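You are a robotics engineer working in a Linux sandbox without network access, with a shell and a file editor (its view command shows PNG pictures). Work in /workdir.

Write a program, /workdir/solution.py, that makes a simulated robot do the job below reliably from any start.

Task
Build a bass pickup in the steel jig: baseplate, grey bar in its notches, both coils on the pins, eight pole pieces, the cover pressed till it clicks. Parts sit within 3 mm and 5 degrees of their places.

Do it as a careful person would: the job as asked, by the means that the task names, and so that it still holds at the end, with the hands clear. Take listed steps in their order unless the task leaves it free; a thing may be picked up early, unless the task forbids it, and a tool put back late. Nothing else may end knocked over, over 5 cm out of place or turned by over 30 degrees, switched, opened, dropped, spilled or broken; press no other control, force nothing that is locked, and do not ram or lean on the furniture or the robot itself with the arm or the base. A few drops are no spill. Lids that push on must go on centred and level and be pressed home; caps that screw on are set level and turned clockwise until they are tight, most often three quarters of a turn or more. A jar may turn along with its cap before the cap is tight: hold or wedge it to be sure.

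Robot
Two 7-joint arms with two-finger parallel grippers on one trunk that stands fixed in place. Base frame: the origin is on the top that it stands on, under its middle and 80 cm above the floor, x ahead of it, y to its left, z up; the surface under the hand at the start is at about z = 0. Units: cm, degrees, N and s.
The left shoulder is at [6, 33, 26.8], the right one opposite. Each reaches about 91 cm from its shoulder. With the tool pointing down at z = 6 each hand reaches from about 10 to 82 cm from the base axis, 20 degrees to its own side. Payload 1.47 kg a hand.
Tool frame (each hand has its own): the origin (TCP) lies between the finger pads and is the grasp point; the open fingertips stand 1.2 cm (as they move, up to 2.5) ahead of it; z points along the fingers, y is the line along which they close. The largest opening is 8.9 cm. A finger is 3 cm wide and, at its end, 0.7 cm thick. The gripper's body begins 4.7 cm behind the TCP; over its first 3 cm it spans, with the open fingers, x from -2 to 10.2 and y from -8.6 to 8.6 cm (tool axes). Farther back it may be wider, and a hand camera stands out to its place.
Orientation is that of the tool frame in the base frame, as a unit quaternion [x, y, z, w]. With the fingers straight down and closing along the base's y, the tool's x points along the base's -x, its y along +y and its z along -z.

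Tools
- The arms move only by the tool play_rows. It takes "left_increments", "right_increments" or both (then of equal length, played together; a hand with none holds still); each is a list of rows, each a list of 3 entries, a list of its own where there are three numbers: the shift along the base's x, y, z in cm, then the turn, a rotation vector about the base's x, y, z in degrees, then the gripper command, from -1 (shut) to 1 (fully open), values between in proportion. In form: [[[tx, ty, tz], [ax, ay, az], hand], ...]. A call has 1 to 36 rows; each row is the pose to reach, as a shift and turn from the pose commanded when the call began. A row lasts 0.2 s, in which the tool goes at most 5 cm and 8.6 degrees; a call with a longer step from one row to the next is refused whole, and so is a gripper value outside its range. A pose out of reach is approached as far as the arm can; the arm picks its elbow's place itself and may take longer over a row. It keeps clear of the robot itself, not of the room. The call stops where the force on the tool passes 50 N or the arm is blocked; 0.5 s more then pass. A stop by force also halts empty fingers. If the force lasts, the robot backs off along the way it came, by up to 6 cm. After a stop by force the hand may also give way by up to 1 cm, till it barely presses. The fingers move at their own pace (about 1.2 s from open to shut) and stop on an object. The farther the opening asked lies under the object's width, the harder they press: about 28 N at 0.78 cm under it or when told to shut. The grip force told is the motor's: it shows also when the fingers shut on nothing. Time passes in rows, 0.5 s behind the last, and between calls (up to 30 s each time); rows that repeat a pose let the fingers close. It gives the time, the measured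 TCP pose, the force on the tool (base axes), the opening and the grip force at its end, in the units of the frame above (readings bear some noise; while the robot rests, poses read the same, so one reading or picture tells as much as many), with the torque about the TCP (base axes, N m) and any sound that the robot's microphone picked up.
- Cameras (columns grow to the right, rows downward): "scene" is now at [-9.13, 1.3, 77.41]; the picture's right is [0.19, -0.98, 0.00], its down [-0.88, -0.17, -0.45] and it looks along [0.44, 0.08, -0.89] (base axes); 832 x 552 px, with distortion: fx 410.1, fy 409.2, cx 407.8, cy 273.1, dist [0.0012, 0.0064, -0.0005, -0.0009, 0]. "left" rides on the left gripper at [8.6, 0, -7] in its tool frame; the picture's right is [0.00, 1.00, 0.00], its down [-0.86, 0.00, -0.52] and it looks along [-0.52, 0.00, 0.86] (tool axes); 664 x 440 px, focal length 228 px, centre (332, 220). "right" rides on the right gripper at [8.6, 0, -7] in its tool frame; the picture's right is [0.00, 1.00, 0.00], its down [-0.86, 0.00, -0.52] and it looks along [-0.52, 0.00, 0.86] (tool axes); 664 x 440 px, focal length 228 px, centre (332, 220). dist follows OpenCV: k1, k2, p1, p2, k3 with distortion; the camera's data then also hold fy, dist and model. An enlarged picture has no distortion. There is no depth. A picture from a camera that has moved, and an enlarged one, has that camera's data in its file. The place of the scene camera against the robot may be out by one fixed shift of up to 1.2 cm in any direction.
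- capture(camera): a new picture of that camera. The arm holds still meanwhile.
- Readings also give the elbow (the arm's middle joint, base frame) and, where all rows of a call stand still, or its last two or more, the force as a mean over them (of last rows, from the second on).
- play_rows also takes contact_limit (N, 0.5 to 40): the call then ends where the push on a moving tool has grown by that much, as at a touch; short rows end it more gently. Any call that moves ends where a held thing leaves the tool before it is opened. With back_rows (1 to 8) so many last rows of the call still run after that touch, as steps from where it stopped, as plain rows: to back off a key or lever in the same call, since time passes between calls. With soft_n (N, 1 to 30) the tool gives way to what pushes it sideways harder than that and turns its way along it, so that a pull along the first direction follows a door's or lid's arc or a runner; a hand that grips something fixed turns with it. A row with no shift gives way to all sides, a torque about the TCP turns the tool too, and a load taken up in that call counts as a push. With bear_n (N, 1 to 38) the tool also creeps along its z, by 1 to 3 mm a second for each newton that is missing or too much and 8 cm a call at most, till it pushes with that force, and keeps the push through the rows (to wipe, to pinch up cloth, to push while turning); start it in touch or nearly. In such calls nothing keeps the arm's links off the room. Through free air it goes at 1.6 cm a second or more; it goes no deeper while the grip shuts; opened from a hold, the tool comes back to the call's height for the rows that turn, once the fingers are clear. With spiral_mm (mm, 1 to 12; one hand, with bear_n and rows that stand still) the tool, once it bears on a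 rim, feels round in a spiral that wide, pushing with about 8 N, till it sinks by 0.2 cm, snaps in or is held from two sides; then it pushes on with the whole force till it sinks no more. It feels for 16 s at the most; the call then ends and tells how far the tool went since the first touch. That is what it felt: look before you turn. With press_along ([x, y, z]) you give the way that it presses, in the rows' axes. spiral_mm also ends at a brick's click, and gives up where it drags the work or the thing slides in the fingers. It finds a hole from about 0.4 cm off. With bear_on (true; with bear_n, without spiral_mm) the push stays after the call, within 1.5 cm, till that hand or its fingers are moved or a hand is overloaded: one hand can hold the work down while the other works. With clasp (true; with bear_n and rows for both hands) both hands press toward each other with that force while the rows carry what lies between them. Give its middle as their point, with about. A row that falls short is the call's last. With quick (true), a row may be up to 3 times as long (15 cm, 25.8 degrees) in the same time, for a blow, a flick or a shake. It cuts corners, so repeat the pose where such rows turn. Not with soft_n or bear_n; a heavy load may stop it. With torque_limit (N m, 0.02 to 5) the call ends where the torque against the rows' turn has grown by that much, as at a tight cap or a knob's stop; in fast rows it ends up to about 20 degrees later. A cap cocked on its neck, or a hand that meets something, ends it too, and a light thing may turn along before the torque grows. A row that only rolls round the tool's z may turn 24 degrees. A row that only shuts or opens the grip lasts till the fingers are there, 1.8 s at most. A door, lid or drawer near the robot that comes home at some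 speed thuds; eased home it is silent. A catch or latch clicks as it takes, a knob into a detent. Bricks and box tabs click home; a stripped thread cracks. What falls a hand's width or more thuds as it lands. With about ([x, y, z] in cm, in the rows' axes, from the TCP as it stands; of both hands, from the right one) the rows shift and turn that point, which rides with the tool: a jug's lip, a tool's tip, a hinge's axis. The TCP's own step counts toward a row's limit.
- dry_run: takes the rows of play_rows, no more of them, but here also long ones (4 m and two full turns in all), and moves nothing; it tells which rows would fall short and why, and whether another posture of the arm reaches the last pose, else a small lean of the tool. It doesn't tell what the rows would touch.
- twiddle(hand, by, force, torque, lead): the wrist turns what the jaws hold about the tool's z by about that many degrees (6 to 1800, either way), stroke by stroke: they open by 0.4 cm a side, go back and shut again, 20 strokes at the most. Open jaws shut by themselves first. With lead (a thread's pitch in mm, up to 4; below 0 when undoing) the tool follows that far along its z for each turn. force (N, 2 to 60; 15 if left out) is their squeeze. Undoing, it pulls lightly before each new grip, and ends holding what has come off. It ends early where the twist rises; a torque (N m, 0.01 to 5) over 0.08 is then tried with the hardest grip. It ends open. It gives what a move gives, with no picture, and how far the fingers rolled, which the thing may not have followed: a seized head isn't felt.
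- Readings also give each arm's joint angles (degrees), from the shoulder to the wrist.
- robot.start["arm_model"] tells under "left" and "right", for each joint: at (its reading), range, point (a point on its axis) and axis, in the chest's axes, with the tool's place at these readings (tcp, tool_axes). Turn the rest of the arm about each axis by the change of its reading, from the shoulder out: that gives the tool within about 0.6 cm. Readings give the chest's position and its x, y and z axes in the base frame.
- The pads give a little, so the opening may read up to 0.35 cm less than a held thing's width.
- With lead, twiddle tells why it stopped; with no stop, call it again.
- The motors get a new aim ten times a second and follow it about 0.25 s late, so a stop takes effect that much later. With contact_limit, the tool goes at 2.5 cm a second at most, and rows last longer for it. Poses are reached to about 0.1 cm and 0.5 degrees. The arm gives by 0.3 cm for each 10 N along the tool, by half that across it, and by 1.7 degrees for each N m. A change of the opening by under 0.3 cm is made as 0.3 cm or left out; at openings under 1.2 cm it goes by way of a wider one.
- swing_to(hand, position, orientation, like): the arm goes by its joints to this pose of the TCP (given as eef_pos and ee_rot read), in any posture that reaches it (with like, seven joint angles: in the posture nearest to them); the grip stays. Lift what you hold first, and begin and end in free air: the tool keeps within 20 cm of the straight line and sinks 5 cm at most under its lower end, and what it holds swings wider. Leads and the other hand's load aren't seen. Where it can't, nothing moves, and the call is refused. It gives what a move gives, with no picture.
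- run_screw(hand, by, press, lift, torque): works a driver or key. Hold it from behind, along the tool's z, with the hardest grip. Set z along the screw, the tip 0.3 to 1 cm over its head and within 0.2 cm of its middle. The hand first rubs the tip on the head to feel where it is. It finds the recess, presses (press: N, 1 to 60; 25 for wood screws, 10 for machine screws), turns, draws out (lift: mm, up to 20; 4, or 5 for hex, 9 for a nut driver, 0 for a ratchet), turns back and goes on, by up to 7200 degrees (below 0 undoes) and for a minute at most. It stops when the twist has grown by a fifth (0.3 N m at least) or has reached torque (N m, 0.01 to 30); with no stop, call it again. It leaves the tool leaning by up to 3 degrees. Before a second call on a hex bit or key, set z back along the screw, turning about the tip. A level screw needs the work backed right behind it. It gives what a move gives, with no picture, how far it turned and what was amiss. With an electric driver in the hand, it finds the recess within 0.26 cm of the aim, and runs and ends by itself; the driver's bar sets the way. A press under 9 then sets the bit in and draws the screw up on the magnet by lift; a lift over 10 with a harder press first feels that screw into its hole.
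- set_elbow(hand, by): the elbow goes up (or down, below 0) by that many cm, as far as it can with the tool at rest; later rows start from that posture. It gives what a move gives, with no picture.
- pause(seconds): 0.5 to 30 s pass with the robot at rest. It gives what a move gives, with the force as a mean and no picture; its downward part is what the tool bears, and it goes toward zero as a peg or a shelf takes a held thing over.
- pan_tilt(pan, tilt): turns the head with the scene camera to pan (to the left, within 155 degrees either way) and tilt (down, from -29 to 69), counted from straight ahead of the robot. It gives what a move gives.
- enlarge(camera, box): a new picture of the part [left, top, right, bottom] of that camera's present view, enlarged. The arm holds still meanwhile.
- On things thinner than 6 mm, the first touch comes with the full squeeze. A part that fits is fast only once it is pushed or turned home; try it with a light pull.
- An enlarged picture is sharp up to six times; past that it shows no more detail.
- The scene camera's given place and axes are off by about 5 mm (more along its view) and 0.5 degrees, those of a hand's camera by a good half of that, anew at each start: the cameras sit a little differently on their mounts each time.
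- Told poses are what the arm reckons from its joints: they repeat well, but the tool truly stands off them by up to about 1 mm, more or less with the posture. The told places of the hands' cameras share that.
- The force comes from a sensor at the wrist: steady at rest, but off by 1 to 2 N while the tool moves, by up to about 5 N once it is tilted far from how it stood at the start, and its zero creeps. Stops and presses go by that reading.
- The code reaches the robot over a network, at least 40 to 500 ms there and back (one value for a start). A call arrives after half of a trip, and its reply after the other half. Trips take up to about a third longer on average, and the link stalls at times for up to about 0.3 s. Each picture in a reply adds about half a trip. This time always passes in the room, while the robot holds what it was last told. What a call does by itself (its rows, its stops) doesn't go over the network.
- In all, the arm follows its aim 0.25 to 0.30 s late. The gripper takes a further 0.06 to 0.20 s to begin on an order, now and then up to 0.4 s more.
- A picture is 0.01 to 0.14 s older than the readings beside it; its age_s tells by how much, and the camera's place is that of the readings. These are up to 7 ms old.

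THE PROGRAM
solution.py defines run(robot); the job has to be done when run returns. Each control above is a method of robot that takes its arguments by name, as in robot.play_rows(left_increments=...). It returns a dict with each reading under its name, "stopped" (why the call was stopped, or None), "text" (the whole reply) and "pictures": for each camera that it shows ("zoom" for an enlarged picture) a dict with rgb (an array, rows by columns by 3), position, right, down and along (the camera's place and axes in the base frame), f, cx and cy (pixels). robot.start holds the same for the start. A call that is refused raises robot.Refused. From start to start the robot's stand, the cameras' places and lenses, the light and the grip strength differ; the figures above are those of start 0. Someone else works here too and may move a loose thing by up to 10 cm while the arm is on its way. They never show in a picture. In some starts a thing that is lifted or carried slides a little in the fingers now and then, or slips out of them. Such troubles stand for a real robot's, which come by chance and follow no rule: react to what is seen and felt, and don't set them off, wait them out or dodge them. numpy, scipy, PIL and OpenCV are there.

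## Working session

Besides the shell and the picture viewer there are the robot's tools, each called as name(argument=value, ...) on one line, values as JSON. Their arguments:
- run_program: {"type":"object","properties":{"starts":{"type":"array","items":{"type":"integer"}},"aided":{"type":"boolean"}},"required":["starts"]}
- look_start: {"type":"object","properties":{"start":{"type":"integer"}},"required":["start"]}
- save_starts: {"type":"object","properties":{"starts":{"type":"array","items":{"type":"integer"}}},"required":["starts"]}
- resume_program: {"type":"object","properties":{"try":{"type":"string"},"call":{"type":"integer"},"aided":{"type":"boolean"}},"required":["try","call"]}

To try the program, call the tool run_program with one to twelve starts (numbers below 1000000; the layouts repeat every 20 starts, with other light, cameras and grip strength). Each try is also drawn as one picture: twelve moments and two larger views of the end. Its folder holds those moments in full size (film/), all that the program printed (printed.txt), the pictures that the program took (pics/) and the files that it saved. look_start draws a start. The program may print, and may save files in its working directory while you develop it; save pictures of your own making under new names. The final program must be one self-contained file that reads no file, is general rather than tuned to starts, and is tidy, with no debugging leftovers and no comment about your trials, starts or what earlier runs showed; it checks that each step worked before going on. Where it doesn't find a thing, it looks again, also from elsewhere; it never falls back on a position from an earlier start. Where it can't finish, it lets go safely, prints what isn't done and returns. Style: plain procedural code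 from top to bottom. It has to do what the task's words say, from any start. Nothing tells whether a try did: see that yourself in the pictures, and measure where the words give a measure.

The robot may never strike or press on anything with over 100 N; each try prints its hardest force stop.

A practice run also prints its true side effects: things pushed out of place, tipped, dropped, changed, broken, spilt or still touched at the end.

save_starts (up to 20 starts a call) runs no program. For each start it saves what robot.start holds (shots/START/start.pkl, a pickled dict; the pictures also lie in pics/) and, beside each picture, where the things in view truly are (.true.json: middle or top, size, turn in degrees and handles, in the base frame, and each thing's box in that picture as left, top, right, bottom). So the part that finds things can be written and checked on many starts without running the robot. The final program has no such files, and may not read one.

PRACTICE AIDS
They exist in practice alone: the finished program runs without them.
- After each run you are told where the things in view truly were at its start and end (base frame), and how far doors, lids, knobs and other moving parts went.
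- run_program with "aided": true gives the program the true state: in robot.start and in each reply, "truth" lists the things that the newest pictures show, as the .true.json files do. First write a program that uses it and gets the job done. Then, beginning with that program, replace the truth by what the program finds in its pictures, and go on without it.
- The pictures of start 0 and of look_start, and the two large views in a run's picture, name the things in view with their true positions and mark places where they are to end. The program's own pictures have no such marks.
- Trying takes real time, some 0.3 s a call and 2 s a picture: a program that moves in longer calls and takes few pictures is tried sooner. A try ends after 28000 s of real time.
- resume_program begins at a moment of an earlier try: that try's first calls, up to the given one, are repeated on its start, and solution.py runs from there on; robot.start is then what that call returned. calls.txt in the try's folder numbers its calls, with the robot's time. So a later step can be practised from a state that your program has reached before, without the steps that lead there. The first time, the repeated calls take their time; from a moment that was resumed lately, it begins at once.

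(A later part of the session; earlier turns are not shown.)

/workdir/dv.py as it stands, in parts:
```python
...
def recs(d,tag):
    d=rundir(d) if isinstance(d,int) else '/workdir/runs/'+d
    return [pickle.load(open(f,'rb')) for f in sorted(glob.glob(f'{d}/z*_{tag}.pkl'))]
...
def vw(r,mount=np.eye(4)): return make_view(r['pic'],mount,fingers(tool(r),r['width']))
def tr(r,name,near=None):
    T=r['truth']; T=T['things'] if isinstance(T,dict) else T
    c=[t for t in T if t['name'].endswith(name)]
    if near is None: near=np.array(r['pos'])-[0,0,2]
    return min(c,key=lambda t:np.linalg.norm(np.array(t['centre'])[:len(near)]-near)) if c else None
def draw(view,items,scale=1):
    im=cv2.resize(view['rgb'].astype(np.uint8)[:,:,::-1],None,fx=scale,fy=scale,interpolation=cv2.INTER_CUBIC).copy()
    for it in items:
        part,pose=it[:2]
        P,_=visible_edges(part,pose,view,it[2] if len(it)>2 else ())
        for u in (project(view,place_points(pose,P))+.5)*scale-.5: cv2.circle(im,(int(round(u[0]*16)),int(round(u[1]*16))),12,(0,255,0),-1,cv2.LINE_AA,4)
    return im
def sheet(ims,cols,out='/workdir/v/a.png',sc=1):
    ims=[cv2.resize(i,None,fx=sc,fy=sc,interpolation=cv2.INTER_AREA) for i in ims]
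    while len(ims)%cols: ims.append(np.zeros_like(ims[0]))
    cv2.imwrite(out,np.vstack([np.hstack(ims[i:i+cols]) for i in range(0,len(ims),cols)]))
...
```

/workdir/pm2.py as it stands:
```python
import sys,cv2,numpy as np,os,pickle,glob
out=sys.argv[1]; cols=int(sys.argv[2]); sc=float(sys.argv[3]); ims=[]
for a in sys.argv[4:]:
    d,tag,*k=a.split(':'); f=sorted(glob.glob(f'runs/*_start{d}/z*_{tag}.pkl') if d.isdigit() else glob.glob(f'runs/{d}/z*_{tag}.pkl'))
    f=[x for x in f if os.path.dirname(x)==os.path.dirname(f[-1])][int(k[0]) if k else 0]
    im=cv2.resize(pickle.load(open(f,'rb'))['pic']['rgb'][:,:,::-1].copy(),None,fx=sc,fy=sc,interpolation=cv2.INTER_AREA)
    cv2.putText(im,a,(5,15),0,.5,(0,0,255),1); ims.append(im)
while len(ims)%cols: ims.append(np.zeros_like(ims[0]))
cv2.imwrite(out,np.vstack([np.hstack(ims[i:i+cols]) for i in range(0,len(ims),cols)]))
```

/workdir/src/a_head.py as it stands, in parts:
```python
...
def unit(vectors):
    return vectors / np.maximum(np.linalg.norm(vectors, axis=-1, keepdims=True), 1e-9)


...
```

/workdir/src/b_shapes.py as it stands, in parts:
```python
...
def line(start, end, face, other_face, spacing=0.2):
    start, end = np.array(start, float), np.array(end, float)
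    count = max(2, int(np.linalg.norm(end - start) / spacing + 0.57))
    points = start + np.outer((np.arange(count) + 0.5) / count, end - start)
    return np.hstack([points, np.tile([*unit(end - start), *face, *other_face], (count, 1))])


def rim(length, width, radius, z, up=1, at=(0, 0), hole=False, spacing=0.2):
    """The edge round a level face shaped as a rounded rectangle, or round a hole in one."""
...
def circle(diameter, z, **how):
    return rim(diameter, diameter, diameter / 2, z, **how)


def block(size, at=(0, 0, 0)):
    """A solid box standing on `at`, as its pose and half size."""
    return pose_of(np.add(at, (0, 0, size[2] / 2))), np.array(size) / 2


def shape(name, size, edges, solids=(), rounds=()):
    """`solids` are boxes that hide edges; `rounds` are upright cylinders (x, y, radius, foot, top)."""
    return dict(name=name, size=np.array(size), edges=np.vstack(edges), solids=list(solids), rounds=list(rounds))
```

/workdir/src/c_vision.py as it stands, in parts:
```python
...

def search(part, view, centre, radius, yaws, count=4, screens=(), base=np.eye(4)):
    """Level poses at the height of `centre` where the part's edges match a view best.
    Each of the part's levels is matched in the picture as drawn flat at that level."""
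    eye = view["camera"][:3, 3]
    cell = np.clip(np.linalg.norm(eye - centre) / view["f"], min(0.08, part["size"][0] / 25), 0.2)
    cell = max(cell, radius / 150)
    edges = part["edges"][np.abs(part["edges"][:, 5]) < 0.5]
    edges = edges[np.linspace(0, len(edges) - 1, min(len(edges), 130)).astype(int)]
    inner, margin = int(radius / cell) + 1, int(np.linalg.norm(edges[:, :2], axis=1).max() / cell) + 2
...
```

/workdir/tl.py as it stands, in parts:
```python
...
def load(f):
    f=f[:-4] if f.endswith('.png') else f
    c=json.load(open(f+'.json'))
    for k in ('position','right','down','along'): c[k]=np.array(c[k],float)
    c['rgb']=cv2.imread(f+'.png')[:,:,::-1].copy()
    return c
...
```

View /workdir/v/a.png

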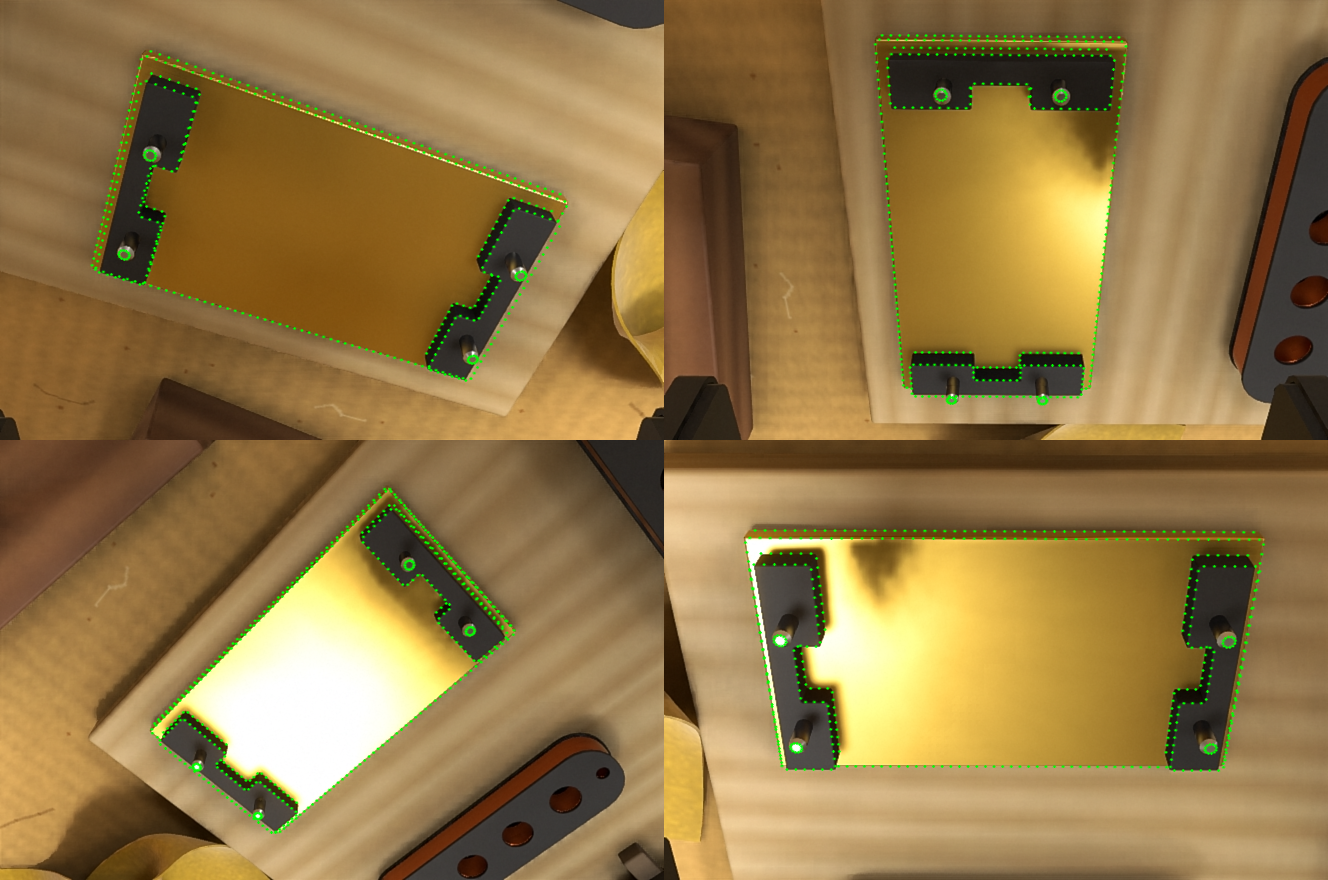

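```bash
cd /workdir && for s in 8 13; do echo == $s; grep -E "EVENT" runs/015_start$s/printed.txt | cut -c1-190; grep -B3 -A1 "left the tool" runs/015_start$s/log.txt | cut -c1-210; done; python - <<'EOF'
from dv import *
r=recs(4,'survey')[0]
T=r['truth']; T=T['things'] if isinstance(T,dict) else T
for t in T[:40]:
    if t['name']!='pole piece': print({k:v for k,v in t.items() if k not in('box',)})
EOF
```

```text
== 8
EVENT lost 117.0 copper coil at [31.67 21.01  9.07] going to [31.7 21.   9.3]
EVENT new place 303.2 pole piece [24.8, 0.8, 3.5] -103.0 0 hand [26.08  4.79 10.04]
EVENT lost 303.2 pole piece at [26.08  4.79 10.04] going to [27.   7.6 10.1]
EVENT new place 349.6 black pickup cover [32.6, -4.4, 2.7] -15.0 0 hand [31.52 -0.83  9.54]
EVENT lost 349.6 black pickup cover at [31.52 -0.83  9.54] going to [28.2  8.6  9.6]
113  left [31.7  21.    4.61] -> [31.64 20.93  4.62]  F [0.3, -0.1, 0.0] w 3.95 0.1 [  4 -14  24 166  12  27  17] []
115 grip left [31.7  21.    4.61] -> [31.64 20.98  4.6 ]  F [0.2, 0.0, 0.1] w 2.39 28.3 [  4 -14  24 166  13  27  16] []
       coil_grip [('coil', [31.7, 21.0, 2.2], 0.0, 0)]
117  left [31.7  21.    9.31] -> [31.67 21.01  9.07] stopped in row 5 (left hand): the held thing left the tool; the comman F [-0.1, 0.1, -0.4] w 1.35 0.0 [  6 -24  22 164  14  39  14] []
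122  left [31.67 21.01 14.  ] -> [31.56 21.08 14.  ]  F [0.2, 0.1, -0.2] w 1.35 0.0 [  6 -33  19 161  14  51  14] []
--
299 grip left [ 20.7  -12.4    5.41] -> [ 20.6  -12.42   5.35]  F [0.2, 0.2, 0.2] w 0.96 28.4 [ 43  20  29 126 -16  37  -6] []
301  left [ 20.7  -12.4   10.11] -> [ 20.65 -12.43  10.09]  F [0.1, 0.1, -0.1] w 0.96 28.0 [ 41  14  32 125 -10  44 -10] []
        in hand [0.07 0.05 2.69] -90.0 1
303  left [26.99  7.6  10.11] -> [26.08  4.79 10.04] stopped in row 10 (left hand): the held thing left the tool; the comma F [-0.1, 0.3, 0.1] w 0.0 21.4 [ 31 -12  24 152   8  39 -41] []
308  left [26.08  4.79 14.  ] -> [26.01  4.84 13.89]  F [0.0, 0.4, -0.1] w 0.0 21.4 [ 32 -18  23 150   9  47 -42] []
--
       cover_grip [('cover', [33.0, -5.1, 2.7], 0.0, 0)]
348  left [33.   -5.1   9.56] -> [32.99 -5.08  9.59]  F [0.2, 0.1, -0.4] w 5.59 27.7 [ 26  12  29 128  -9  42  62] []
        in hand [ 0.   -0.08  2.09] 0.0 0
350  left [28.23  8.62  9.56] -> [31.52 -0.83  9.54] stopped in row 4 (left hand): the held thing left the tool; the comman F [0.0, 0.2, 0.1] w 4.55 0.2 [ 21   4  32 137  -4  39  28] []
354  left [31.52 -0.83 14.  ] -> [31.51 -0.8  13.96]  F [0.3, 0.3, -0.1] w 4.55 0.0 [ 21  -2  32 135   2  46  25] []
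== 13
EVENT slid 285.6 black pickup cover None [-0.01  0.03  0.62] tilt 1 w 5.57 28.2
EVENT slid 299.8 black pickup cover press [-0.1   0.05 -0.47] tilt 0 w 5.57 28.2
{'name': 'brass baseplate', 'centre': [34.7, 31.5, 2.5], 'size': [10.2, 5.6, 1.8], 'yaw': -90.0, 'tilt': 0, 'foot_top_z': [1.6, 3.4]}
{'name': 'grey bar', 'centre': [20.8, 31.5, 2.6], 'size': [8.4, 1.2, 0.6], 'yaw': -90.0, 'tilt': 0, 'foot_top_z': [2.3, 2.9]}
{'name': 'copper coil', 'centre': [26.7, 31.5, 2.2], 'size': [9.6, 2.4, 1.3], 'yaw': -90.0, 'tilt': 0, 'foot_top_z': [1.6, 2.9]}
{'name': 'copper coil', 'centre': [31.7, 21.0, 2.2], 'size': [9.6, 2.4, 1.3], 'yaw': 0.0, 'tilt': 0, 'foot_top_z': [1.6, 2.9]}
{'name': 'black pickup cover', 'centre': [33.0, -5.0, 2.7], 'size': [10.2, 5.6, 2.2], 'yaw': 0.0, 'tilt': 0, 'foot_top_z': [1.6, 3.8]}
{'name': 'steel pickup jig', 'centre': [28.2, 8.5, 2.7], 'size': [14.0, 8.4, 2.2], 'yaw': -90.0, 'tilt': 0, 'foot_top_z': [1.6, 3.8]}
{'name': 'pickup assembly board', 'centre': [28.2, 8.5, 2.3], 'size': [60.0, 21.0, 3.8], 'yaw': -90.0, 'tilt': 0, 'foot_top_z': [0.4, 4.2]}
{'name': 'cardboard sheet', 'centre': [33.8, 8.0, 0.2], 'size': [78.0, 35.0, 0.4], 'yaw': -89.0, 'tilt': 0, 'foot_top_z': [0.0, 0.4]}
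```

```bash
cd /workdir && python pm2.py v/a.png 2 1 4:survey 4:bar_pre:0 4:bar_pre:-1 4:bar_over 4:coil_over:1 4:cover_over
```

```text
(no output)
```

View /workdir/v/a.png

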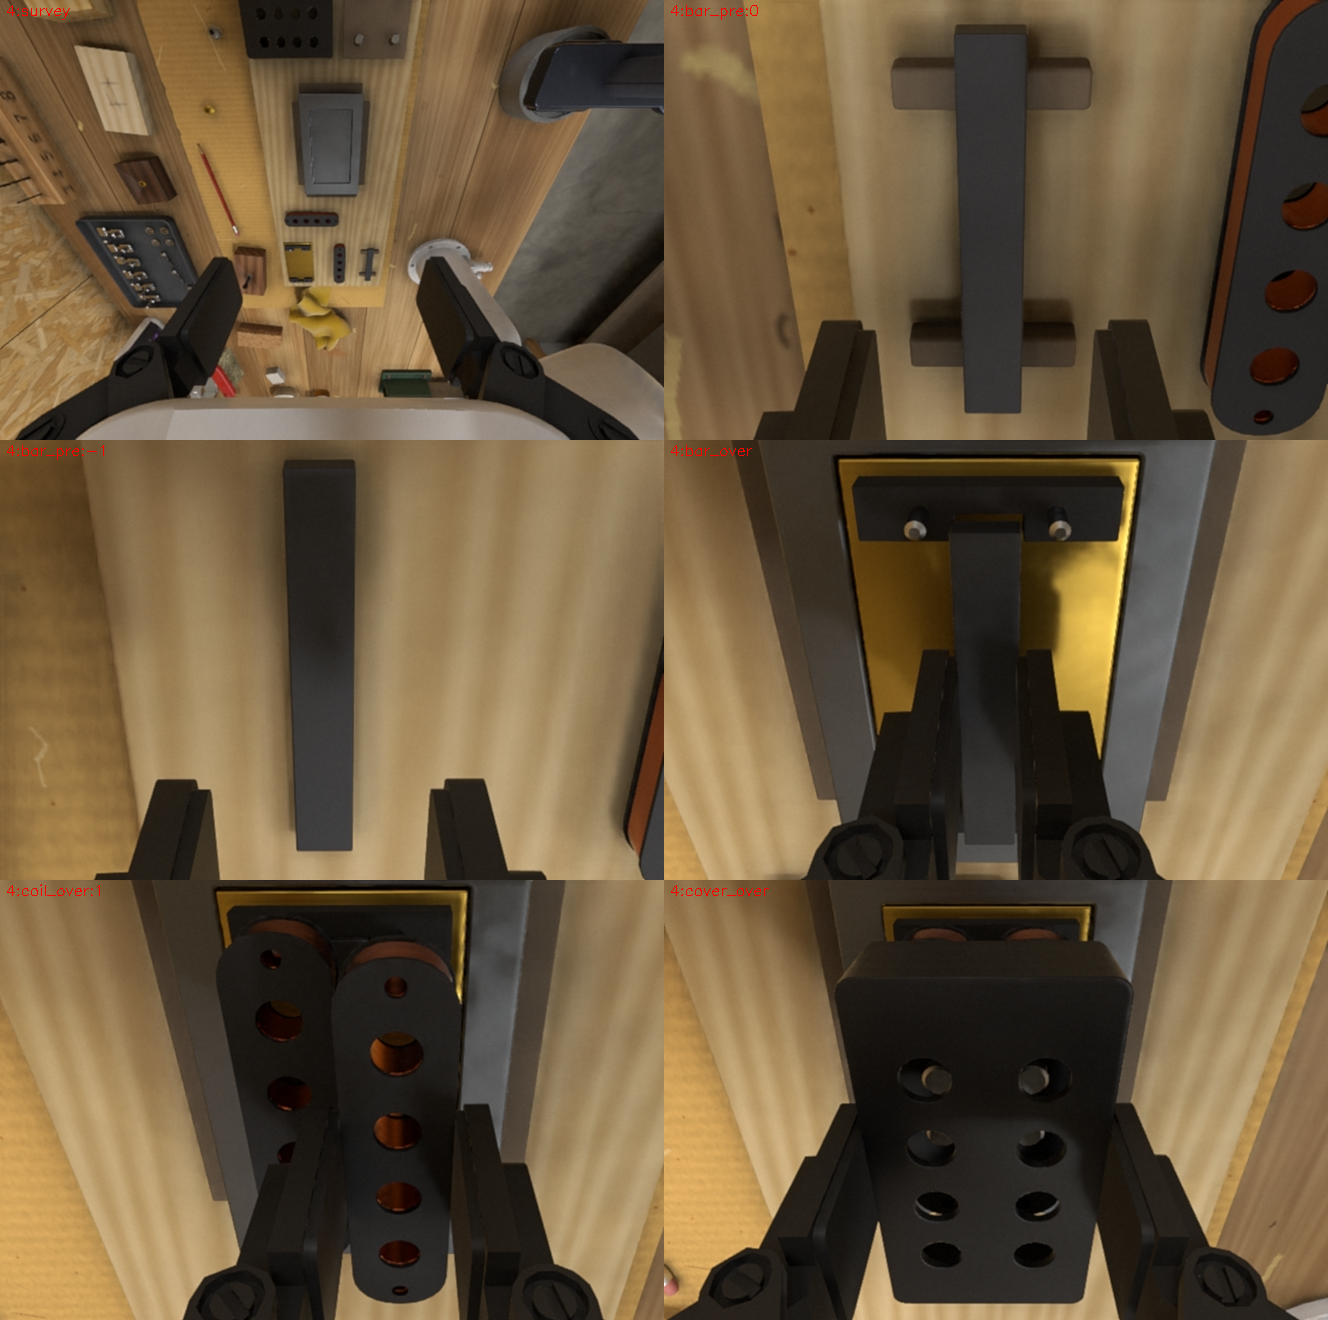

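```bash
cd /workdir && cat >> src/b_shapes.py <<'EOF'


def plate_shape():
    edges, solids = [rim(10.18, 5.57, 0, 0.39), rim(10.18, 5.57, 0, 0, up=-1)], [block((10.1, 5.5, 0.36))]
    outline = np.array([(3.73, -2.46), (4.92, -2.46), (4.92, 2.46), (3.73, 2.46),
                        (3.73, 0.67), (4.285, 0.67), (4.285, -0.67), (3.73, -0.67), (3.73, -2.46)])
    for end in (-1, 1):
        for a, b in zip(end * outline, end * outline[1:]):
            out = (*(unit(b - a)[::-1] * (1, -1)), 0)
            edges += [line((*a, 0.95), (*b, 0.95), (0, 0, 1), out), line((*a, 0.39), (*b, 0.39), out, out)]
        solids.append(block((0.6, 1.5, 0.93), (end * 4.6, 0, 0)))
        for side in (-1, 1):
            edges.append(circle(0.23, 1.78, at=(end * 4.29, side * ROW)))
            solids.append(block((1.15, 1.75, 0.93), (end * 4.325, side * 1.565, 0)))
    return shape("baseplate", (10.2, 5.6, 1.8), edges, solids)


ROW, HOLES = 1.25, (2.85, 0.95, -0.95, -2.85)
JIG = shape("jig", (14, 8.4, 2.2), [rim(13.94, 8.35, 0, 2.19), rim(10.37, 5.8, 0.05, 2.17, hole=True),
                                    rim(10.35, 5.75, 0, 1.85, up=0, hole=True)])
PLATE = plate_shape()
BAR = shape("bar", (8.4, 1.2, 0.6), [rim(8.38, 1.18, 0, 0.59), rim(8.38, 1.18, 0, 0.01, up=-1)], [block((8.3, 1.1, 0.56))])
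COIL = shape("coil", (9.6, 2.4, 1.27),
             [rim(9.66, 2.42, 1.21, 1.26), rim(9.66, 2.42, 1.21, 0.04, up=-1),
              *(circle(1.015, 1.26, at=(x, 0), hole=True) for x in HOLES),
              *(circle(0.41, 1.26, at=(x, 0), hole=True) for x in (-4.28, 4.28))],
             [block((8.0, 2.3, 1.22)), block((9.2, 1.4, 1.22))])
POLE = shape("pole piece", (0.95, 0.95, 2.2), [circle(0.79, 2.2, spacing=0.08), circle(0.94, 2.1, spacing=0.08)],
             [block((0.64, 0.64, 2.15))], [(0, 0, 0.47, 0.9, 2.05)])
COVER = shape("cover", (10.2, 5.6, 2.2),
              [rim(10.24, 5.57, 0.41, 2.18), rim(10.24, 5.57, 0.41, 0, up=-1),
               *(circle(1.1, 2.18, at=(x, y), hole=True) for x in HOLES for y in (-ROW, ROW))],
              [block((9.9, 5.3, 2.14))])
EOF
sed -i 's/, screens=(), base=np.eye(4)):/, screens=()):/' src/c_vision.py
cat > t4.py <<'EOF'
from dv import *
mount,P=pickle.load(open('v/ba.pkl','rb'))
s='016_start21'
R=recs(s,'survey')
for r in R: print(r['pos'],r['rot'],r['pic']['f'],r['width'])
z=pickle.load(open(f'runs/{s}/z000_scene.pkl','rb')); z=z.get('pic',z); print(z['rgb'].shape,z['f'])
sheet([draw(vw(r),[]) for r in R]+[cv2.resize(z['rgb'][:,:,::-1],(664,440))],2)
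EOF
python t4.py
```

```text
[28.16, 24.5, 22.01] [0.708, -0.706, 0.004, 0.002] 435.0 8.88
[28.21, -16.53, 21.95] [0.708, -0.706, 0.0, 0.0] 432.5 8.88
[28.16, -16.48, 21.97] [1.0, 0.001, 0.0, 0.001] 473.0 8.88
(550, 832, 3) 1063.1
```

View /workdir/v/a.png

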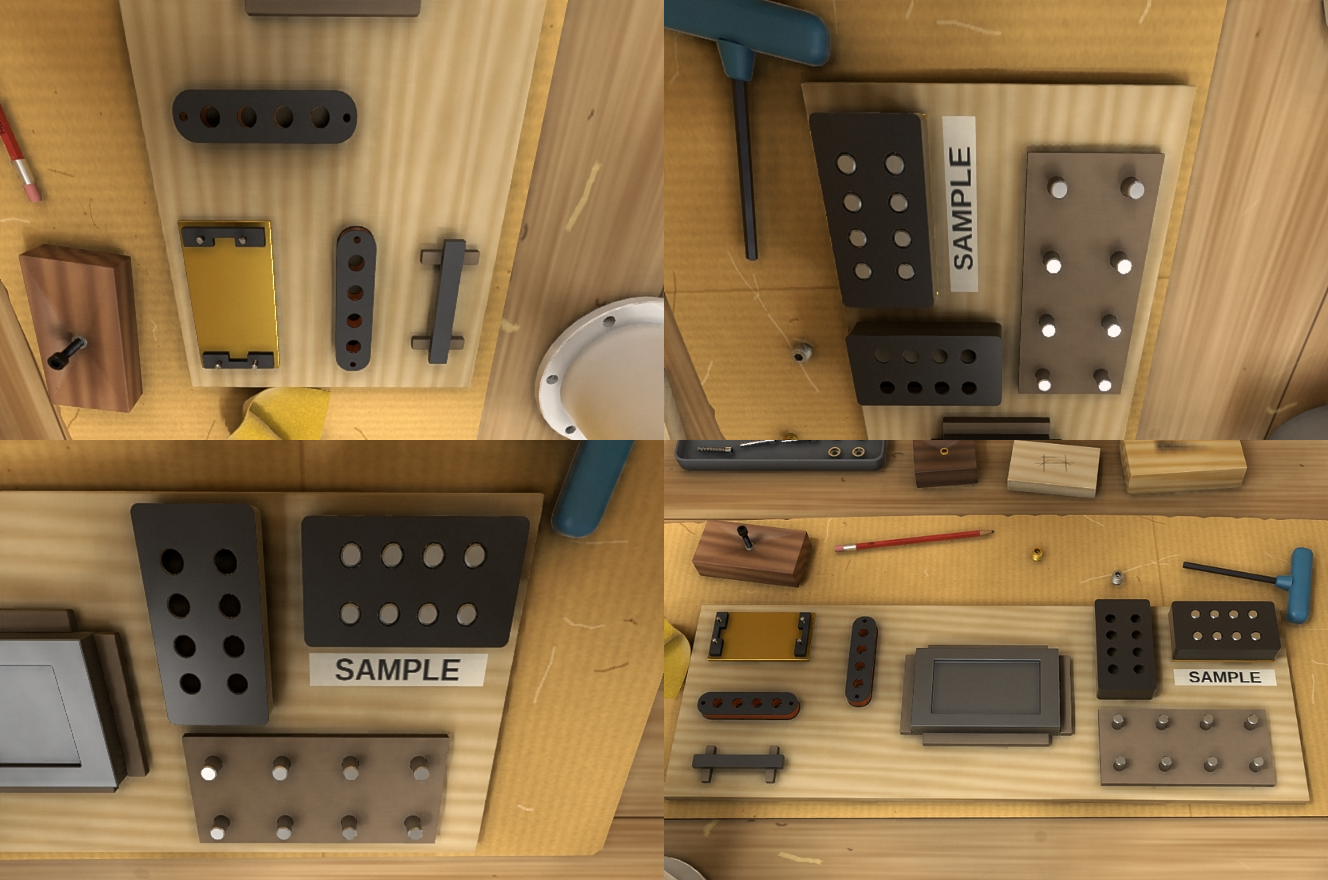

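```bash
cd /workdir && cat > t4.py <<'EOF'
from dv import *
mount,P=pickle.load(open('v/ba.pkl','rb'))
NM={'baseplate':'plate','bar':'bar','coil':'coil','pole piece':'piece','cover':'cover','jig':'jig'}
for s in ['016_start21','016_start24','016_start25']:
    R=recs(s,'survey')
    for k,r in enumerate(R):
        v=vw(r,mount[s]); c=np.array([28.2,r['pos'][1]+(-1 if k==0 else 1),1.6])
        for part in (PLATE,BAR,COIL,COVER,POLE):
            t0=time.time(); out=[]
            for z in ([1.6,2.3] if part is BAR else [1.6]):
              for g in search(part,v,(*c[:2],z),15,[0] if part is POLE else np.arange(0,180,4),24 if part is POLE else 5):
                p,sup=fit(part,g,[v],(.3,.3,.02,.1,.1,3),.25)
                t=tr(r,NM[part['name']],p[:2,3]); e=np.linalg.norm(np.array(t['centre'][:2])-p[:2,3]) if t else 99
                out.append((sup,e,p))
            out.sort(key=lambda a:-a[0])
            print(s[-2:],k,part['name'][:5],'true',[float(round(a[0],2)) for a in out if a[1]<.6],'false',[(float(round(a[0],2)),*np.round(a[2][:2,3]).astype(int).tolist()) for a in out if a[1]>=.6][:4],round(time.time()-t0,1))
EOF
python t4.py
```

```text
21 0 basep true [0.86] false [(0.49, 35, 28), (0.45, 34, 27), (0.44, 36, 27), (0.3, 37, 27)] 1.8
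21 0 bar true [0.81, 0.78] false [(0.74, 17, 19), (0.72, 17, 20), (0.7, 18, 19), (0.69, 17, 15)] 1.7
21 0 coil true [0.99, 0.96] false [(0.59, 27, 28), (0.56, 27, 25), (0.56, 34, 16)] 1.0
21 0 cover true [] false [(0.44, 35, 27), (0.31, 33, 14), (0.27, 30, 14), (0.24, 32, 14)] 1.0
21 0 pole  true [] false [(0.9, 31, 16), (0.81, 27, 29), (0.8, 27, 23), (0.79, 27, 27)] 0.8
21 1 basep true [] false [(0.4, 33, -24), (0.37, 23, -24), (0.36, 26, -24), (0.3, 27, -24)] 1.6
21 1 bar true [] false [(0.97, 28, -4), (0.94, 28, -5), (0.86, 29, -4), (0.84, 32, -22)] 1.6
21 1 coil true [] false [(0.56, 31, -20), (0.51, 31, -22), (0.28, 22, -25), (0.27, 24, -25)] 1.0
21 1 cover true [0.92] false [(0.77, 35, -20), (0.66, 35, -22), (0.63, 31, -10), (0.63, 35, -18)] 1.0
21 1 pole  true [0.91, 0.86, 0.85, 0.85, 0.83, 0.83, 0.82, 0.77] false [(0.91, 34, -21), (0.88, 34, -19), (0.88, 34, -23), (0.85, 36, -21)] 0.8
21 2 basep true [] false [(0.43, 29, -21), (0.38, 27, -24), (0.37, 27, -2), (0.35, 34, -24)] 1.6
21 2 bar true [] false [(0.8, 28, -4), (0.74, 29, -4), (0.65, 28, -5), (0.62, 28, -3)] 1.7
21 2 coil true [] false [(0.51, 30, -20), (0.49, 30, -21), (0.47, 30, -22), (0.46, 30, -19)] 1.0
21 2 cover true [0.98] false [(0.77, 35, -20), (0.68, 35, -18), (0.67, 31, -10), (0.57, 35, -22)] 1.0
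21 2 pole  true [0.89, 0.88, 0.87, 0.83, 0.83, 0.81] false [(0.95, 34, -17), (0.94, 34, -19), (0.92, 36, -17), (0.9, 36, -19)] 0.6
24 0 basep true [0.85] false [(0.46, 35, 33), (0.44, 36, 31), (0.43, 34, 31), (0.31, 33, 31)] 1.2
24 0 bar true [0.9, 0.83] false [(0.73, 17, 24), (0.72, 17, 25), (0.67, 17, 26), (0.66, 18, 25)] 1.2
24 0 coil true [1.0, 0.96] false [(0.59, 27, 33), (0.57, 27, 30), (0.56, 34, 21)] 0.8
24 0 cover true [] false [(0.45, 34, 32), (0.33, 33, 19), (0.27, 30, 19), (0.26, 31, 19)] 0.8
24 0 pole  true [] false [(0.89, 31, 21), (0.78, 27, 28), (0.78, 27, 32), (0.77, 27, 34)] 0.6
24 1 basep true [] false [(0.44, 23, -19), (0.39, 33, -19), (0.34, 26, -19), (0.31, 27, -19)] 1.2
24 1 bar true [] false [(0.96, 28, 1), (0.93, 28, 0), (0.85, 27, 1), (0.85, 29, 1)] 1.2
24 1 coil true [] false [(0.56, 31, -15), (0.5, 31, -17), (0.31, 22, -20), (0.29, 27, -20)] 0.7
24 1 cover true [0.9] false [(0.75, 35, -15), (0.64, 35, -17), (0.64, 35, -13), (0.62, 31, -5)] 0.8
24 1 pole  true [0.9, 0.88, 0.87, 0.87, 0.84, 0.81, 0.81, 0.8] false [(0.91, 34, -16), (0.9, 34, -18), (0.85, 34, -12), (0.84, 36, -14)] 0.6
24 2 basep true [] false [(0.44, 29, -16), (0.4, 30, -3), (0.39, 26, -19), (0.36, 33, -19)] 1.4
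24 2 bar true [] false [(0.71, 28, 1), (0.63, 31, -16), (0.6, 28, 0), (0.6, 31, -14)] 1.7
24 2 coil true [] false [(0.55, 30, -15), (0.51, 30, -14), (0.5, 30, -16), (0.37, 29, 1)] 1.0
24 2 cover true [0.99] false [(0.8, 35, -15), (0.68, 35, -5), (0.67, 35, -13), (0.57, 35, -17)] 1.0
24 2 pole  true [0.89, 0.86, 0.85, 0.84, 0.83, 0.82, 0.77] false [(0.96, 34, -12), (0.91, 34, -14), (0.88, 36, -14), (0.87, 36, -16)] 0.8
25 0 basep true [0.82] false [(0.44, 35, 28), (0.43, 34, 27), (0.4, 36, 27), (0.28, 37, 27)] 1.6
25 0 bar true [0.85] false [(0.8, 21, 27), (0.7, 17, 18), (0.69, 17, 20), (0.65, 17, 16)] 1.6
25 0 coil true [0.99, 0.95] false [(0.58, 27, 29), (0.57, 30, 16), (0.54, 34, 16)] 1.0
25 0 cover true [] false [(0.41, 34, 27), (0.38, 30, 15), (0.32, 32, 15), (0.24, 34, 20)] 1.0
25 0 pole  true [] false [(0.9, 29, 16), (0.85, 27, 29), (0.83, 27, 24), (0.83, 27, 27)] 0.8
25 1 basep true [] false [(0.41, 23, -24), (0.4, 33, -24), (0.36, 26, -24), (0.31, 30, -22)] 1.6
25 1 bar true [] false [(0.93, 32, -21), (0.92, 28, -4), (0.92, 32, -21), (0.82, 32, -22)] 1.7
25 1 coil true [] false [(0.55, 31, -20), (0.51, 31, -22), (0.28, 23, -25), (0.27, 26, -25)] 1.0
25 1 cover true [0.89] false [(0.71, 35, -20), (0.6, 31, -10), (0.6, 35, -22), (0.58, 35, -18)] 1.0
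25 1 pole  true [0.88, 0.86, 0.86, 0.86, 0.85, 0.85, 0.84, 0.82] false [(0.91, 34, -23), (0.87, 34, -21), (0.85, 34, -19), (0.85, 34, -17)] 0.8
25 2 basep true [] false [(0.44, 29, -21), (0.39, 34, -23), (0.37, 27, -24), (0.33, 29, -9)] 1.6
25 2 bar true [] false [(0.66, 28, -4), (0.61, 28, -5), (0.61, 28, -4), (0.57, 28, -3)] 1.7
25 2 coil true [] false [(0.49, 30, -20), (0.47, 30, -22), (0.46, 30, -19), (0.45, 30, -21)] 1.0
25 2 cover true [0.97] false [(0.73, 35, -20), (0.65, 35, -10), (0.64, 35, -18), (0.54, 35, -22)] 1.1
25 2 pole  true [0.88, 0.88, 0.86, 0.84, 0.84, 0.83] false [(0.95, 34, -17), (0.92, 34, -19), (0.89, 36, -17), (0.88, 36, -19)] 0.9
```

```bash
cd /workdir && grep -E "^[0-9]+ " runs/015_start4/log.txt | sed -n '8,62p' | sed -E 's/stopped in row ([0-9]+) \(left hand\): (.{12}).* F /STOP\1 \2 F /' | sed -E 's/ \[\]$//; s/ +/ /g' | cut -c1-150; grep -m2 -A12 "spiral" runs/015_start4/printed.txt | head -30 | cut -c1-200
```

```text
26 left [28.2 8.5 11. ] -> [28.16 8.48 11.01] F [0.1, 0.0, -0.1] w 8.87 0.0 [ 42 -16 6 155 2 41 -44]
28 left [34.7 31.5 11.01] -> [34.71 31.54 11. ] F [-0.1, 0.0, 0.1] w 6.61 0.1 [ 21 -27 -20 162 -12 44 -78]
29 left [34.7 31.5 9.5] -> [34.7 31.51 9.57] F [0.1, 0.2, 0.1] w 6.61 0.2 [ 21 -24 -20 163 -12 40 -78]
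30 left [34.7 31.5 4.1] -> [34.7 31.58 4.12] F [0.2, 0.1, 0.3] w 6.61 0.0 [ 23 -12 -23 166 -10 26 -80]
32 touch left [34.7 31.5 3. ] -> [34.7 31.51 3.56] STOP7 the force on F [0.1, 0.2, 0.3] w 6.61 0.0 [ 23 -10 -23 166 -10 24 -80]
32 left [34.7 31.5 3.79] -> [34.69 31.51 3.76] F [0.0, 0.2, -0.1] w 6.61 0.1 [ 23 -11 -23 166 -10 24 -80]
34 grip left [34.7 31.5 3.79] -> [34.71 31.5 3.79] F [0.4, 0.3, 0.9] w 5.6 26.3 [ 23 -11 -23 166 -10 24 -80]
35 left [34.7 31.5 6.59] -> [34.67 31.48 6.6 ] F [0.3, 0.1, -0.6] w 5.6 26.0 [ 22 -18 -21 165 -12 32 -78]
38 left [28.2 8.5 6.59] -> [28.14 8.5 6.59] F [0.1, 0.2, -0.6] w 5.6 25.7 [ 43 -8 5 157 1 31 -43]
41 set left [28.2 8.5 5.49] -> [28.2 8.48 6.01] STOP8 the force on F [-0.2, 0.1, 0.4] w 5.6 25.5 [ 43 -7 5 157 1 30 -43]
42 open left [28.2 8.5 6.01] -> [28.2 8.48 6. ] F [-0.1, 0.1, 0.0] w 6.64 0.0 [ 43 -7 5 157 1 30 -43]
43 left [28.2 8.48 11.5 ] -> [28.11 8.55 11.5 ] F [0.1, -0.2, 0.0] w 6.64 0.0 [ 43 -17 5 155 2 42 -44]
45 left [33. 27. 18.] -> [32.98 27.04 17.95] F [-0.1, 0.1, 0.0] w 6.64 0.0 [ 27 -38 -14 157 -10 60 -69]
51 left [20.8 31.5 18.04] -> [20.79 31.58 18.04] F [0.0, 0.0, -0.1] w 3.04 0.0 [ 68 -46 -35 156 153 -66 -37]
52 left [20.8 31.5 9.5] -> [20.79 31.53 9.54] F [-0.1, 0.0, 0.4] w 3.04 0.0 [ 71 -35 -45 164 146 -47 -34]
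53 left [20.8 31.5 4.92] -> [20.79 31.55 4.97] F [0.2, 0.1, 0.3] w 3.04 0.0 [ 76 -24 -54 167 144 -33 -34]
55 grip left [20.8 31.5 4.92] -> [20.8 31.54 4.96] F [-0.1, 0.2, 0.2] w 1.25 24.9 [ 76 -24 -53 167 144 -33 -34]
56 left [20.8 31.5 6.02] -> [20.77 31.52 6. ] F [0.3, 0.3, -0.5] w 1.25 24.9 [ 74 -27 -51 167 144 -36 -34]
58 left [34.5 31.5 6.02] -> [34.52 31.53 5.97] F [0.0, -0.2, -0.3] w 1.25 25.1 [ 120 -27 -104 139 139 -42 -41]
62 left [34.5 31.5 3.82] -> [34.54 31.49 4.27] STOP17 the force on F [0.3, 0.1, 0.4] w 1.25 25.3 [ 125 -28 -109 140 136 -39 -39]
64 open left [34.5 31.5 4.27] -> [34.54 31.49 4.27] F [0.1, -0.1, 0.2] w 2.96 0.1 [ 125 -28 -109 140 136 -39 -39]
65 left [34.54 31.49 11.5 ] -> [34.49 31.47 11.51] F [-0.2, 0.3, 0.0] w 2.96 0.1 [107 -24 -90 136 148 -49 -50]
66 left [34.5 31.5 18. ] -> [34.52 31.49 18. ] F [-0.2, 0.2, -0.2] w 2.96 0.1 [ 94 -26 -74 131 151 -60 -53]
71 left [34.5 31.5 17.95] -> [34.51 31.5 17.96] F [-0.1, 0.1, 0.1] w 2.96 0.0 [ 6 -35 -3 156 -2 58 -85]
72 left [34.5 31.5 9.5] -> [34.51 31.54 9.54] F [-0.2, 0.2, 0.3] w 2.96 0.0 [ 6 -23 -4 164 -2 39 -85]
74 left [34.5 31.4 4.22] -> [34.49 31.43 4.2 ] F [-0.2, 0.3, 0.0] w 2.96 0.1 [ 7 -12 -4 166 -2 25 -86]
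76 grip left [34.5 31.4 4.22] -> [34.48 31.45 4.18] F [0.0, 0.4, 0.1] w 1.25 28.1 [ 7 -12 -4 166 -2 25 -86]
77 left [34.5 31.4 8.32] -> [34.49 31.41 8.32] F [0.1, 0.1, -0.5] w 1.25 27.7 [ 7 -21 -4 165 -2 36 -85]
80 left [28.2 8.5 8.32] -> [28.12 8.46 8.29] F [0.1, 0.2, -0.4] w 1.25 27.4 [ 27 -12 22 156 8 35 -48]
81 left [28.2 8.5 7.22] -> [28.22 8.44 7.22] F [-0.1, 0.2, -0.1] w 1.25 27.3 [ 26 -10 22 157 7 33 -47]
84 set left [28.2 8.5 5.82] -> [28.2 8.43 6.35] STOP11 the force on F [0.0, 0.2, 0.5] w 1.25 27.9 [ 26 -8 23 157 6 31 -46]
86 open left [28.2 8.5 6.35] -> [28.23 8.53 6.39] F [0.0, 0.1, 0.2] w 2.03 0.0 [ 26 -8 23 157 6 31 -47]
87 left [28.23 8.53 11.5 ] -> [28.15 8.55 11.52] F [-0.3, -0.1, 0.2] w 2.03 0.0 [ 28 -18 21 154 9 42 -49]
90 left [31.7 21. 11.52] -> [31.66 21.06 11.55] F [-0.1, 0.0, -0.1] w 3.97 0.1 [ 5 -29 22 162 15 46 14]
91 left [31.7 21. 9.5] -> [31.65 20.98 9.58] F [-0.1, 0.0, 0.3] w 3.97 0.0 [ 5 -25 23 164 15 41 14]
93 left [31.7 21. 4.61] -> [31.71 20.97 4.61] F [0.1, 0.2, 0.3] w 3.97 0.1 [ 3 -14 26 166 13 27 16]
94 grip left [31.7 21. 4.61] -> [31.72 20.96 4.62] F [0.2, 0.1, 0.4] w 2.41 28.3 [ 3 -14 25 166 13 27 16]
96 left [31.7 21. 9.31] -> [31.71 21.01 9.32] F [0.2, 0.1, -0.8] w 2.41 27.9 [ 5 -25 23 164 15 40 14]
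99 left [29.49 8.58 9.31] -> [29.5 8.54 9.32] F [0.0, 0.1, -0.3] w 2.41 27.8 [ 26 -12 21 154 7 38 -49]
100 left [29.49 8.58 8.81] -> [29.49 8.62 8.82] F [0.1, 0.3, -0.3] w 2.41 27.8 [ 26 -11 21 154 7 36 -49]
104 set left [29.49 8.58 6.81] -> [29.51 8.54 7.42] STOP17 the force on F [0.3, 0.0, 0.9] w 2.41 28.0 [ 26 -9 21 155 6 33 -48]
106 open left [29.49 8.58 7.42] -> [29.51 8.54 7.42] F [0.0, 0.2, 0.4] w 3.16 0.0 [ 26 -9 21 155 6 33 -48]
106 left [29.51 8.54 11.5 ] -> [29.48 8.57 11.48] F [0.0, 0.2, 0.5] w 3.16 0.1 [ 26 -16 20 153 8 42 -50]
109 left [26.7 31.5 11.48] -> [26.64 31.46 11.43] F [0.1, 0.1, 0.1] w 3.97 0.1 [ 8 -51 -6 176 -5 55 -82]
110 left [26.7 31.5 9.5] -> [26.63 31.53 9.48] F [0.2, 0.3, 0.5] w 3.97 0.1 [ 8 -47 -6 178 -6 50 -82]
111 left [26.7 31.5 4.96] -> [26.7 31.52 4.97] F [-0.1, 0.1, 0.3] w 3.97 0.0 [ 8 -34 -7 181 -7 34 -82]
113 grip left [26.7 31.5 4.96] -> [26.71 31.52 4.97] F [0.1, 0.2, 0.1] w 2.41 28.2 [ 8 -34 -7 181 -7 34 -82]
115 left [26.7 31.5 9.66] -> [26.65 31.5 9.68] F [0.2, 0.1, -0.3] w 2.41 27.5 [ 9 -48 -6 178 -6 50 -82]
118 left [26.99 8.58 9.66] -> [26.96 8.5 9.58] F [0.0, 0.0, -0.3] w 2.41 27.6 [ 30 -16 20 157 9 39 -47]
119 left [26.99 8.58 9.16] -> [26.96 8.6 9.16] F [0.5, -0.4, -0.3] w 2.41 28.0 [ 30 -15 20 157 9 38 -47]
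122 set left [26.99 8.58 7.16] -> [26.98 8.55 8.22] STOP13 the force on F [-0.4, 0.5, 1.0] w 2.41 28.0 [ 30 -14 20 158 8 35 -46]
123 open left [26.99 8.58 8.22] -> [26.98 8.55 8.21] F [0.0, 0.1, 0.4] w 3.16 0.0 [ 30 -14 20 158 8 35 -46]
124 left [26.98 8.55 11.5 ] -> [26.96 8.56 11.47] F [0.3, 0.2, 0.1] w 3.16 0.0 [ 31 -19 19 156 9 43 -48]
126 left [24.9 -4. 11.47] -> [24.95 -3.92 11.43] F [-0.1, 0.0, 0.1] w 2.15 0.1 [ 33 0 30 138 0 42 -27]
128 left [24.9 -4. 9.5] -> [24.93 -4. 9.5 ] F [0.1, 0.1, 0.2] w 2.15 0.1 [ 33 2 30 139 -2 39 -26]
spiral cover 1.67 [-0.16 -0.09 -1.67] : it sank and bears again, or is held from two sides; the comm []
   SHORT press [28.07        8.53        5.96096466] [28.18  8.37  6.95]
297.0 press ['heard: snap']
cover bottom 3.7890353367880443 [-4.3, 6.6, 25.6]
   SHORT  [28.16  8.39 11.5 ] [27.99  8.54 10.54]
END [('baseplate', [0.0, -0.1, 4.3], 0), ('bar', [0.0, -0.1, 4.1], 0), ('coil', [-1.2, -0.1, 5.0], 0), ('coil', [1.3, -0.1, 5.0], 0), ('piece', [-1.2, 2.8, 4.9], 0), ('piece', [-1.2, 0.9, 4.9], 0), ('
```

```bash
cd /workdir && ls runs/015_start8 | grep -v pkl; grep -h -o -E "stopped in row.*" -r runs/*/printed.txt runs/*/calls.txt | sed -E 's/[0-9]+(\.[0-9]+)?/N/g' | cut -c1-260 | sort | uniq -c | sort -rn | head -8; sed -n '20,24p' runs/015_start8/calls.txt | cut -c1-300; cat kin.py | head -50
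```

```text
calls.txt
film
film.png
log.txt
pics
printed.txt
solution.py
     11 stopped in row N (left hand): the force on the tool changed by as much as was asked; the commanded pose now lies on the row's line, as far along as the tool got
      6 stopped in row N (left hand): the force on the tool changed by as much F [-N, -N, N] w N N [ N  -N  -N N  -N  N -N] []
      3 stopped in row N (left hand): the force on the tool changed by as much as was asked; the commanded pose now lies on the row's line, as far along as the tool got [-N, -N, N] N N []
      3 stopped in row N (left hand): the force on the tool changed by as much F [N, -N, N] w N N [ N  -N  -N N  -N  N -N] []
      3 stopped in row N (left hand): the force on the tool changed by as much F [-N, N, N] w N N [ N -N -N N  -N  N -N] []
      3 stopped in row N (left hand): the force on the tool changed by as much F [-N, -N, N] w N N [  N  -N -N N  -N  N -N] []
      3 stopped in row N (left hand): the force on the tool changed by as much F [-N, -N, -N] w N N [ N  -N  N N   N  N  N] []
      3 stopped in row N (left hand): the force on the tool changed by as muc F [-N, -N, N] w N N [ N  -N  N N   N  N -N] []
20 35.5 s play_rows
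21 37.7 s play_rows
22 38.8 s play_rows
23 40.8 s play_rows
24 41.1 s enlarge
import numpy as np
from scipy.spatial.transform import Rotation as Rot
def fk(m,q):
    Rm=np.eye(3); t=np.zeros(3); ax=[]; pt=[]
    for a,p,d in zip(m['axis'],m['point'],np.radians(np.array(q)-m['at'])):
        a=np.array(a)/np.linalg.norm(a); p=np.array(p)
        ax.append(Rm@a); pt.append(Rm@p+t)
        Q=Rot.from_rotvec(a*d).as_matrix()
        t=Rm@(p-Q@p)+t; Rm=Rm@Q
    return Rm@m['tcp']+t+[0,0,26.8], Rm@np.array(m['tool_axes']).T, np.array(ax), np.array(pt)+[0,0,26.8]
def ik(m,p,Rt,q0,it=200):
    q=np.array(q0,float); lo,hi=np.array(m['range']).T
    for i in range(it):
        pp,RR,ax,pt=fk(m,q)
        e=np.r_[p-pp,20*Rot.from_matrix(Rt@RR.T).as_rotvec()]
        J=np.vstack([np.cross(ax,pp-pt).T,20*ax.T])
        Ji=J.T@np.linalg.inv(J@J.T+.5*np.eye(6))
        pull=np.zeros(7); pull[2]=-np.radians(q[2])*.3 if i<it-10 else 0
        d=Ji@e+(np.eye(7)-np.linalg.pinv(J)@J)@pull
        d*=min(1,.3/max(1e-9,abs(d).max()))
        q=np.clip(q+np.degrees(d),lo,hi)
    return q,np.linalg.norm(e)
def ik5(m,p,Rt,q0,q5,it=60):
    q=np.array(q0,float); q[4]=q5; idx=[0,1,2,3,5,6]
    for i in range(it):
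        pp,RR,ax,pt=fk(m,q)
        e=np.r_[p-pp,20*Rot.from_matrix(Rt@RR.T).as_rotvec()]
        J=np.vstack([np.cross(ax,pp-pt).T,20*ax.T])[:,idx]
        d=J.T@np.linalg.solve(J@J.T+.1*np.eye(6),e)
        d*=min(1,.3/max(1e-9,abs(d).max()))
        q[idx]+=np.degrees(d)
    q[6]=(q[6]+180)%360-180
    return q,np.linalg.norm(e)
```

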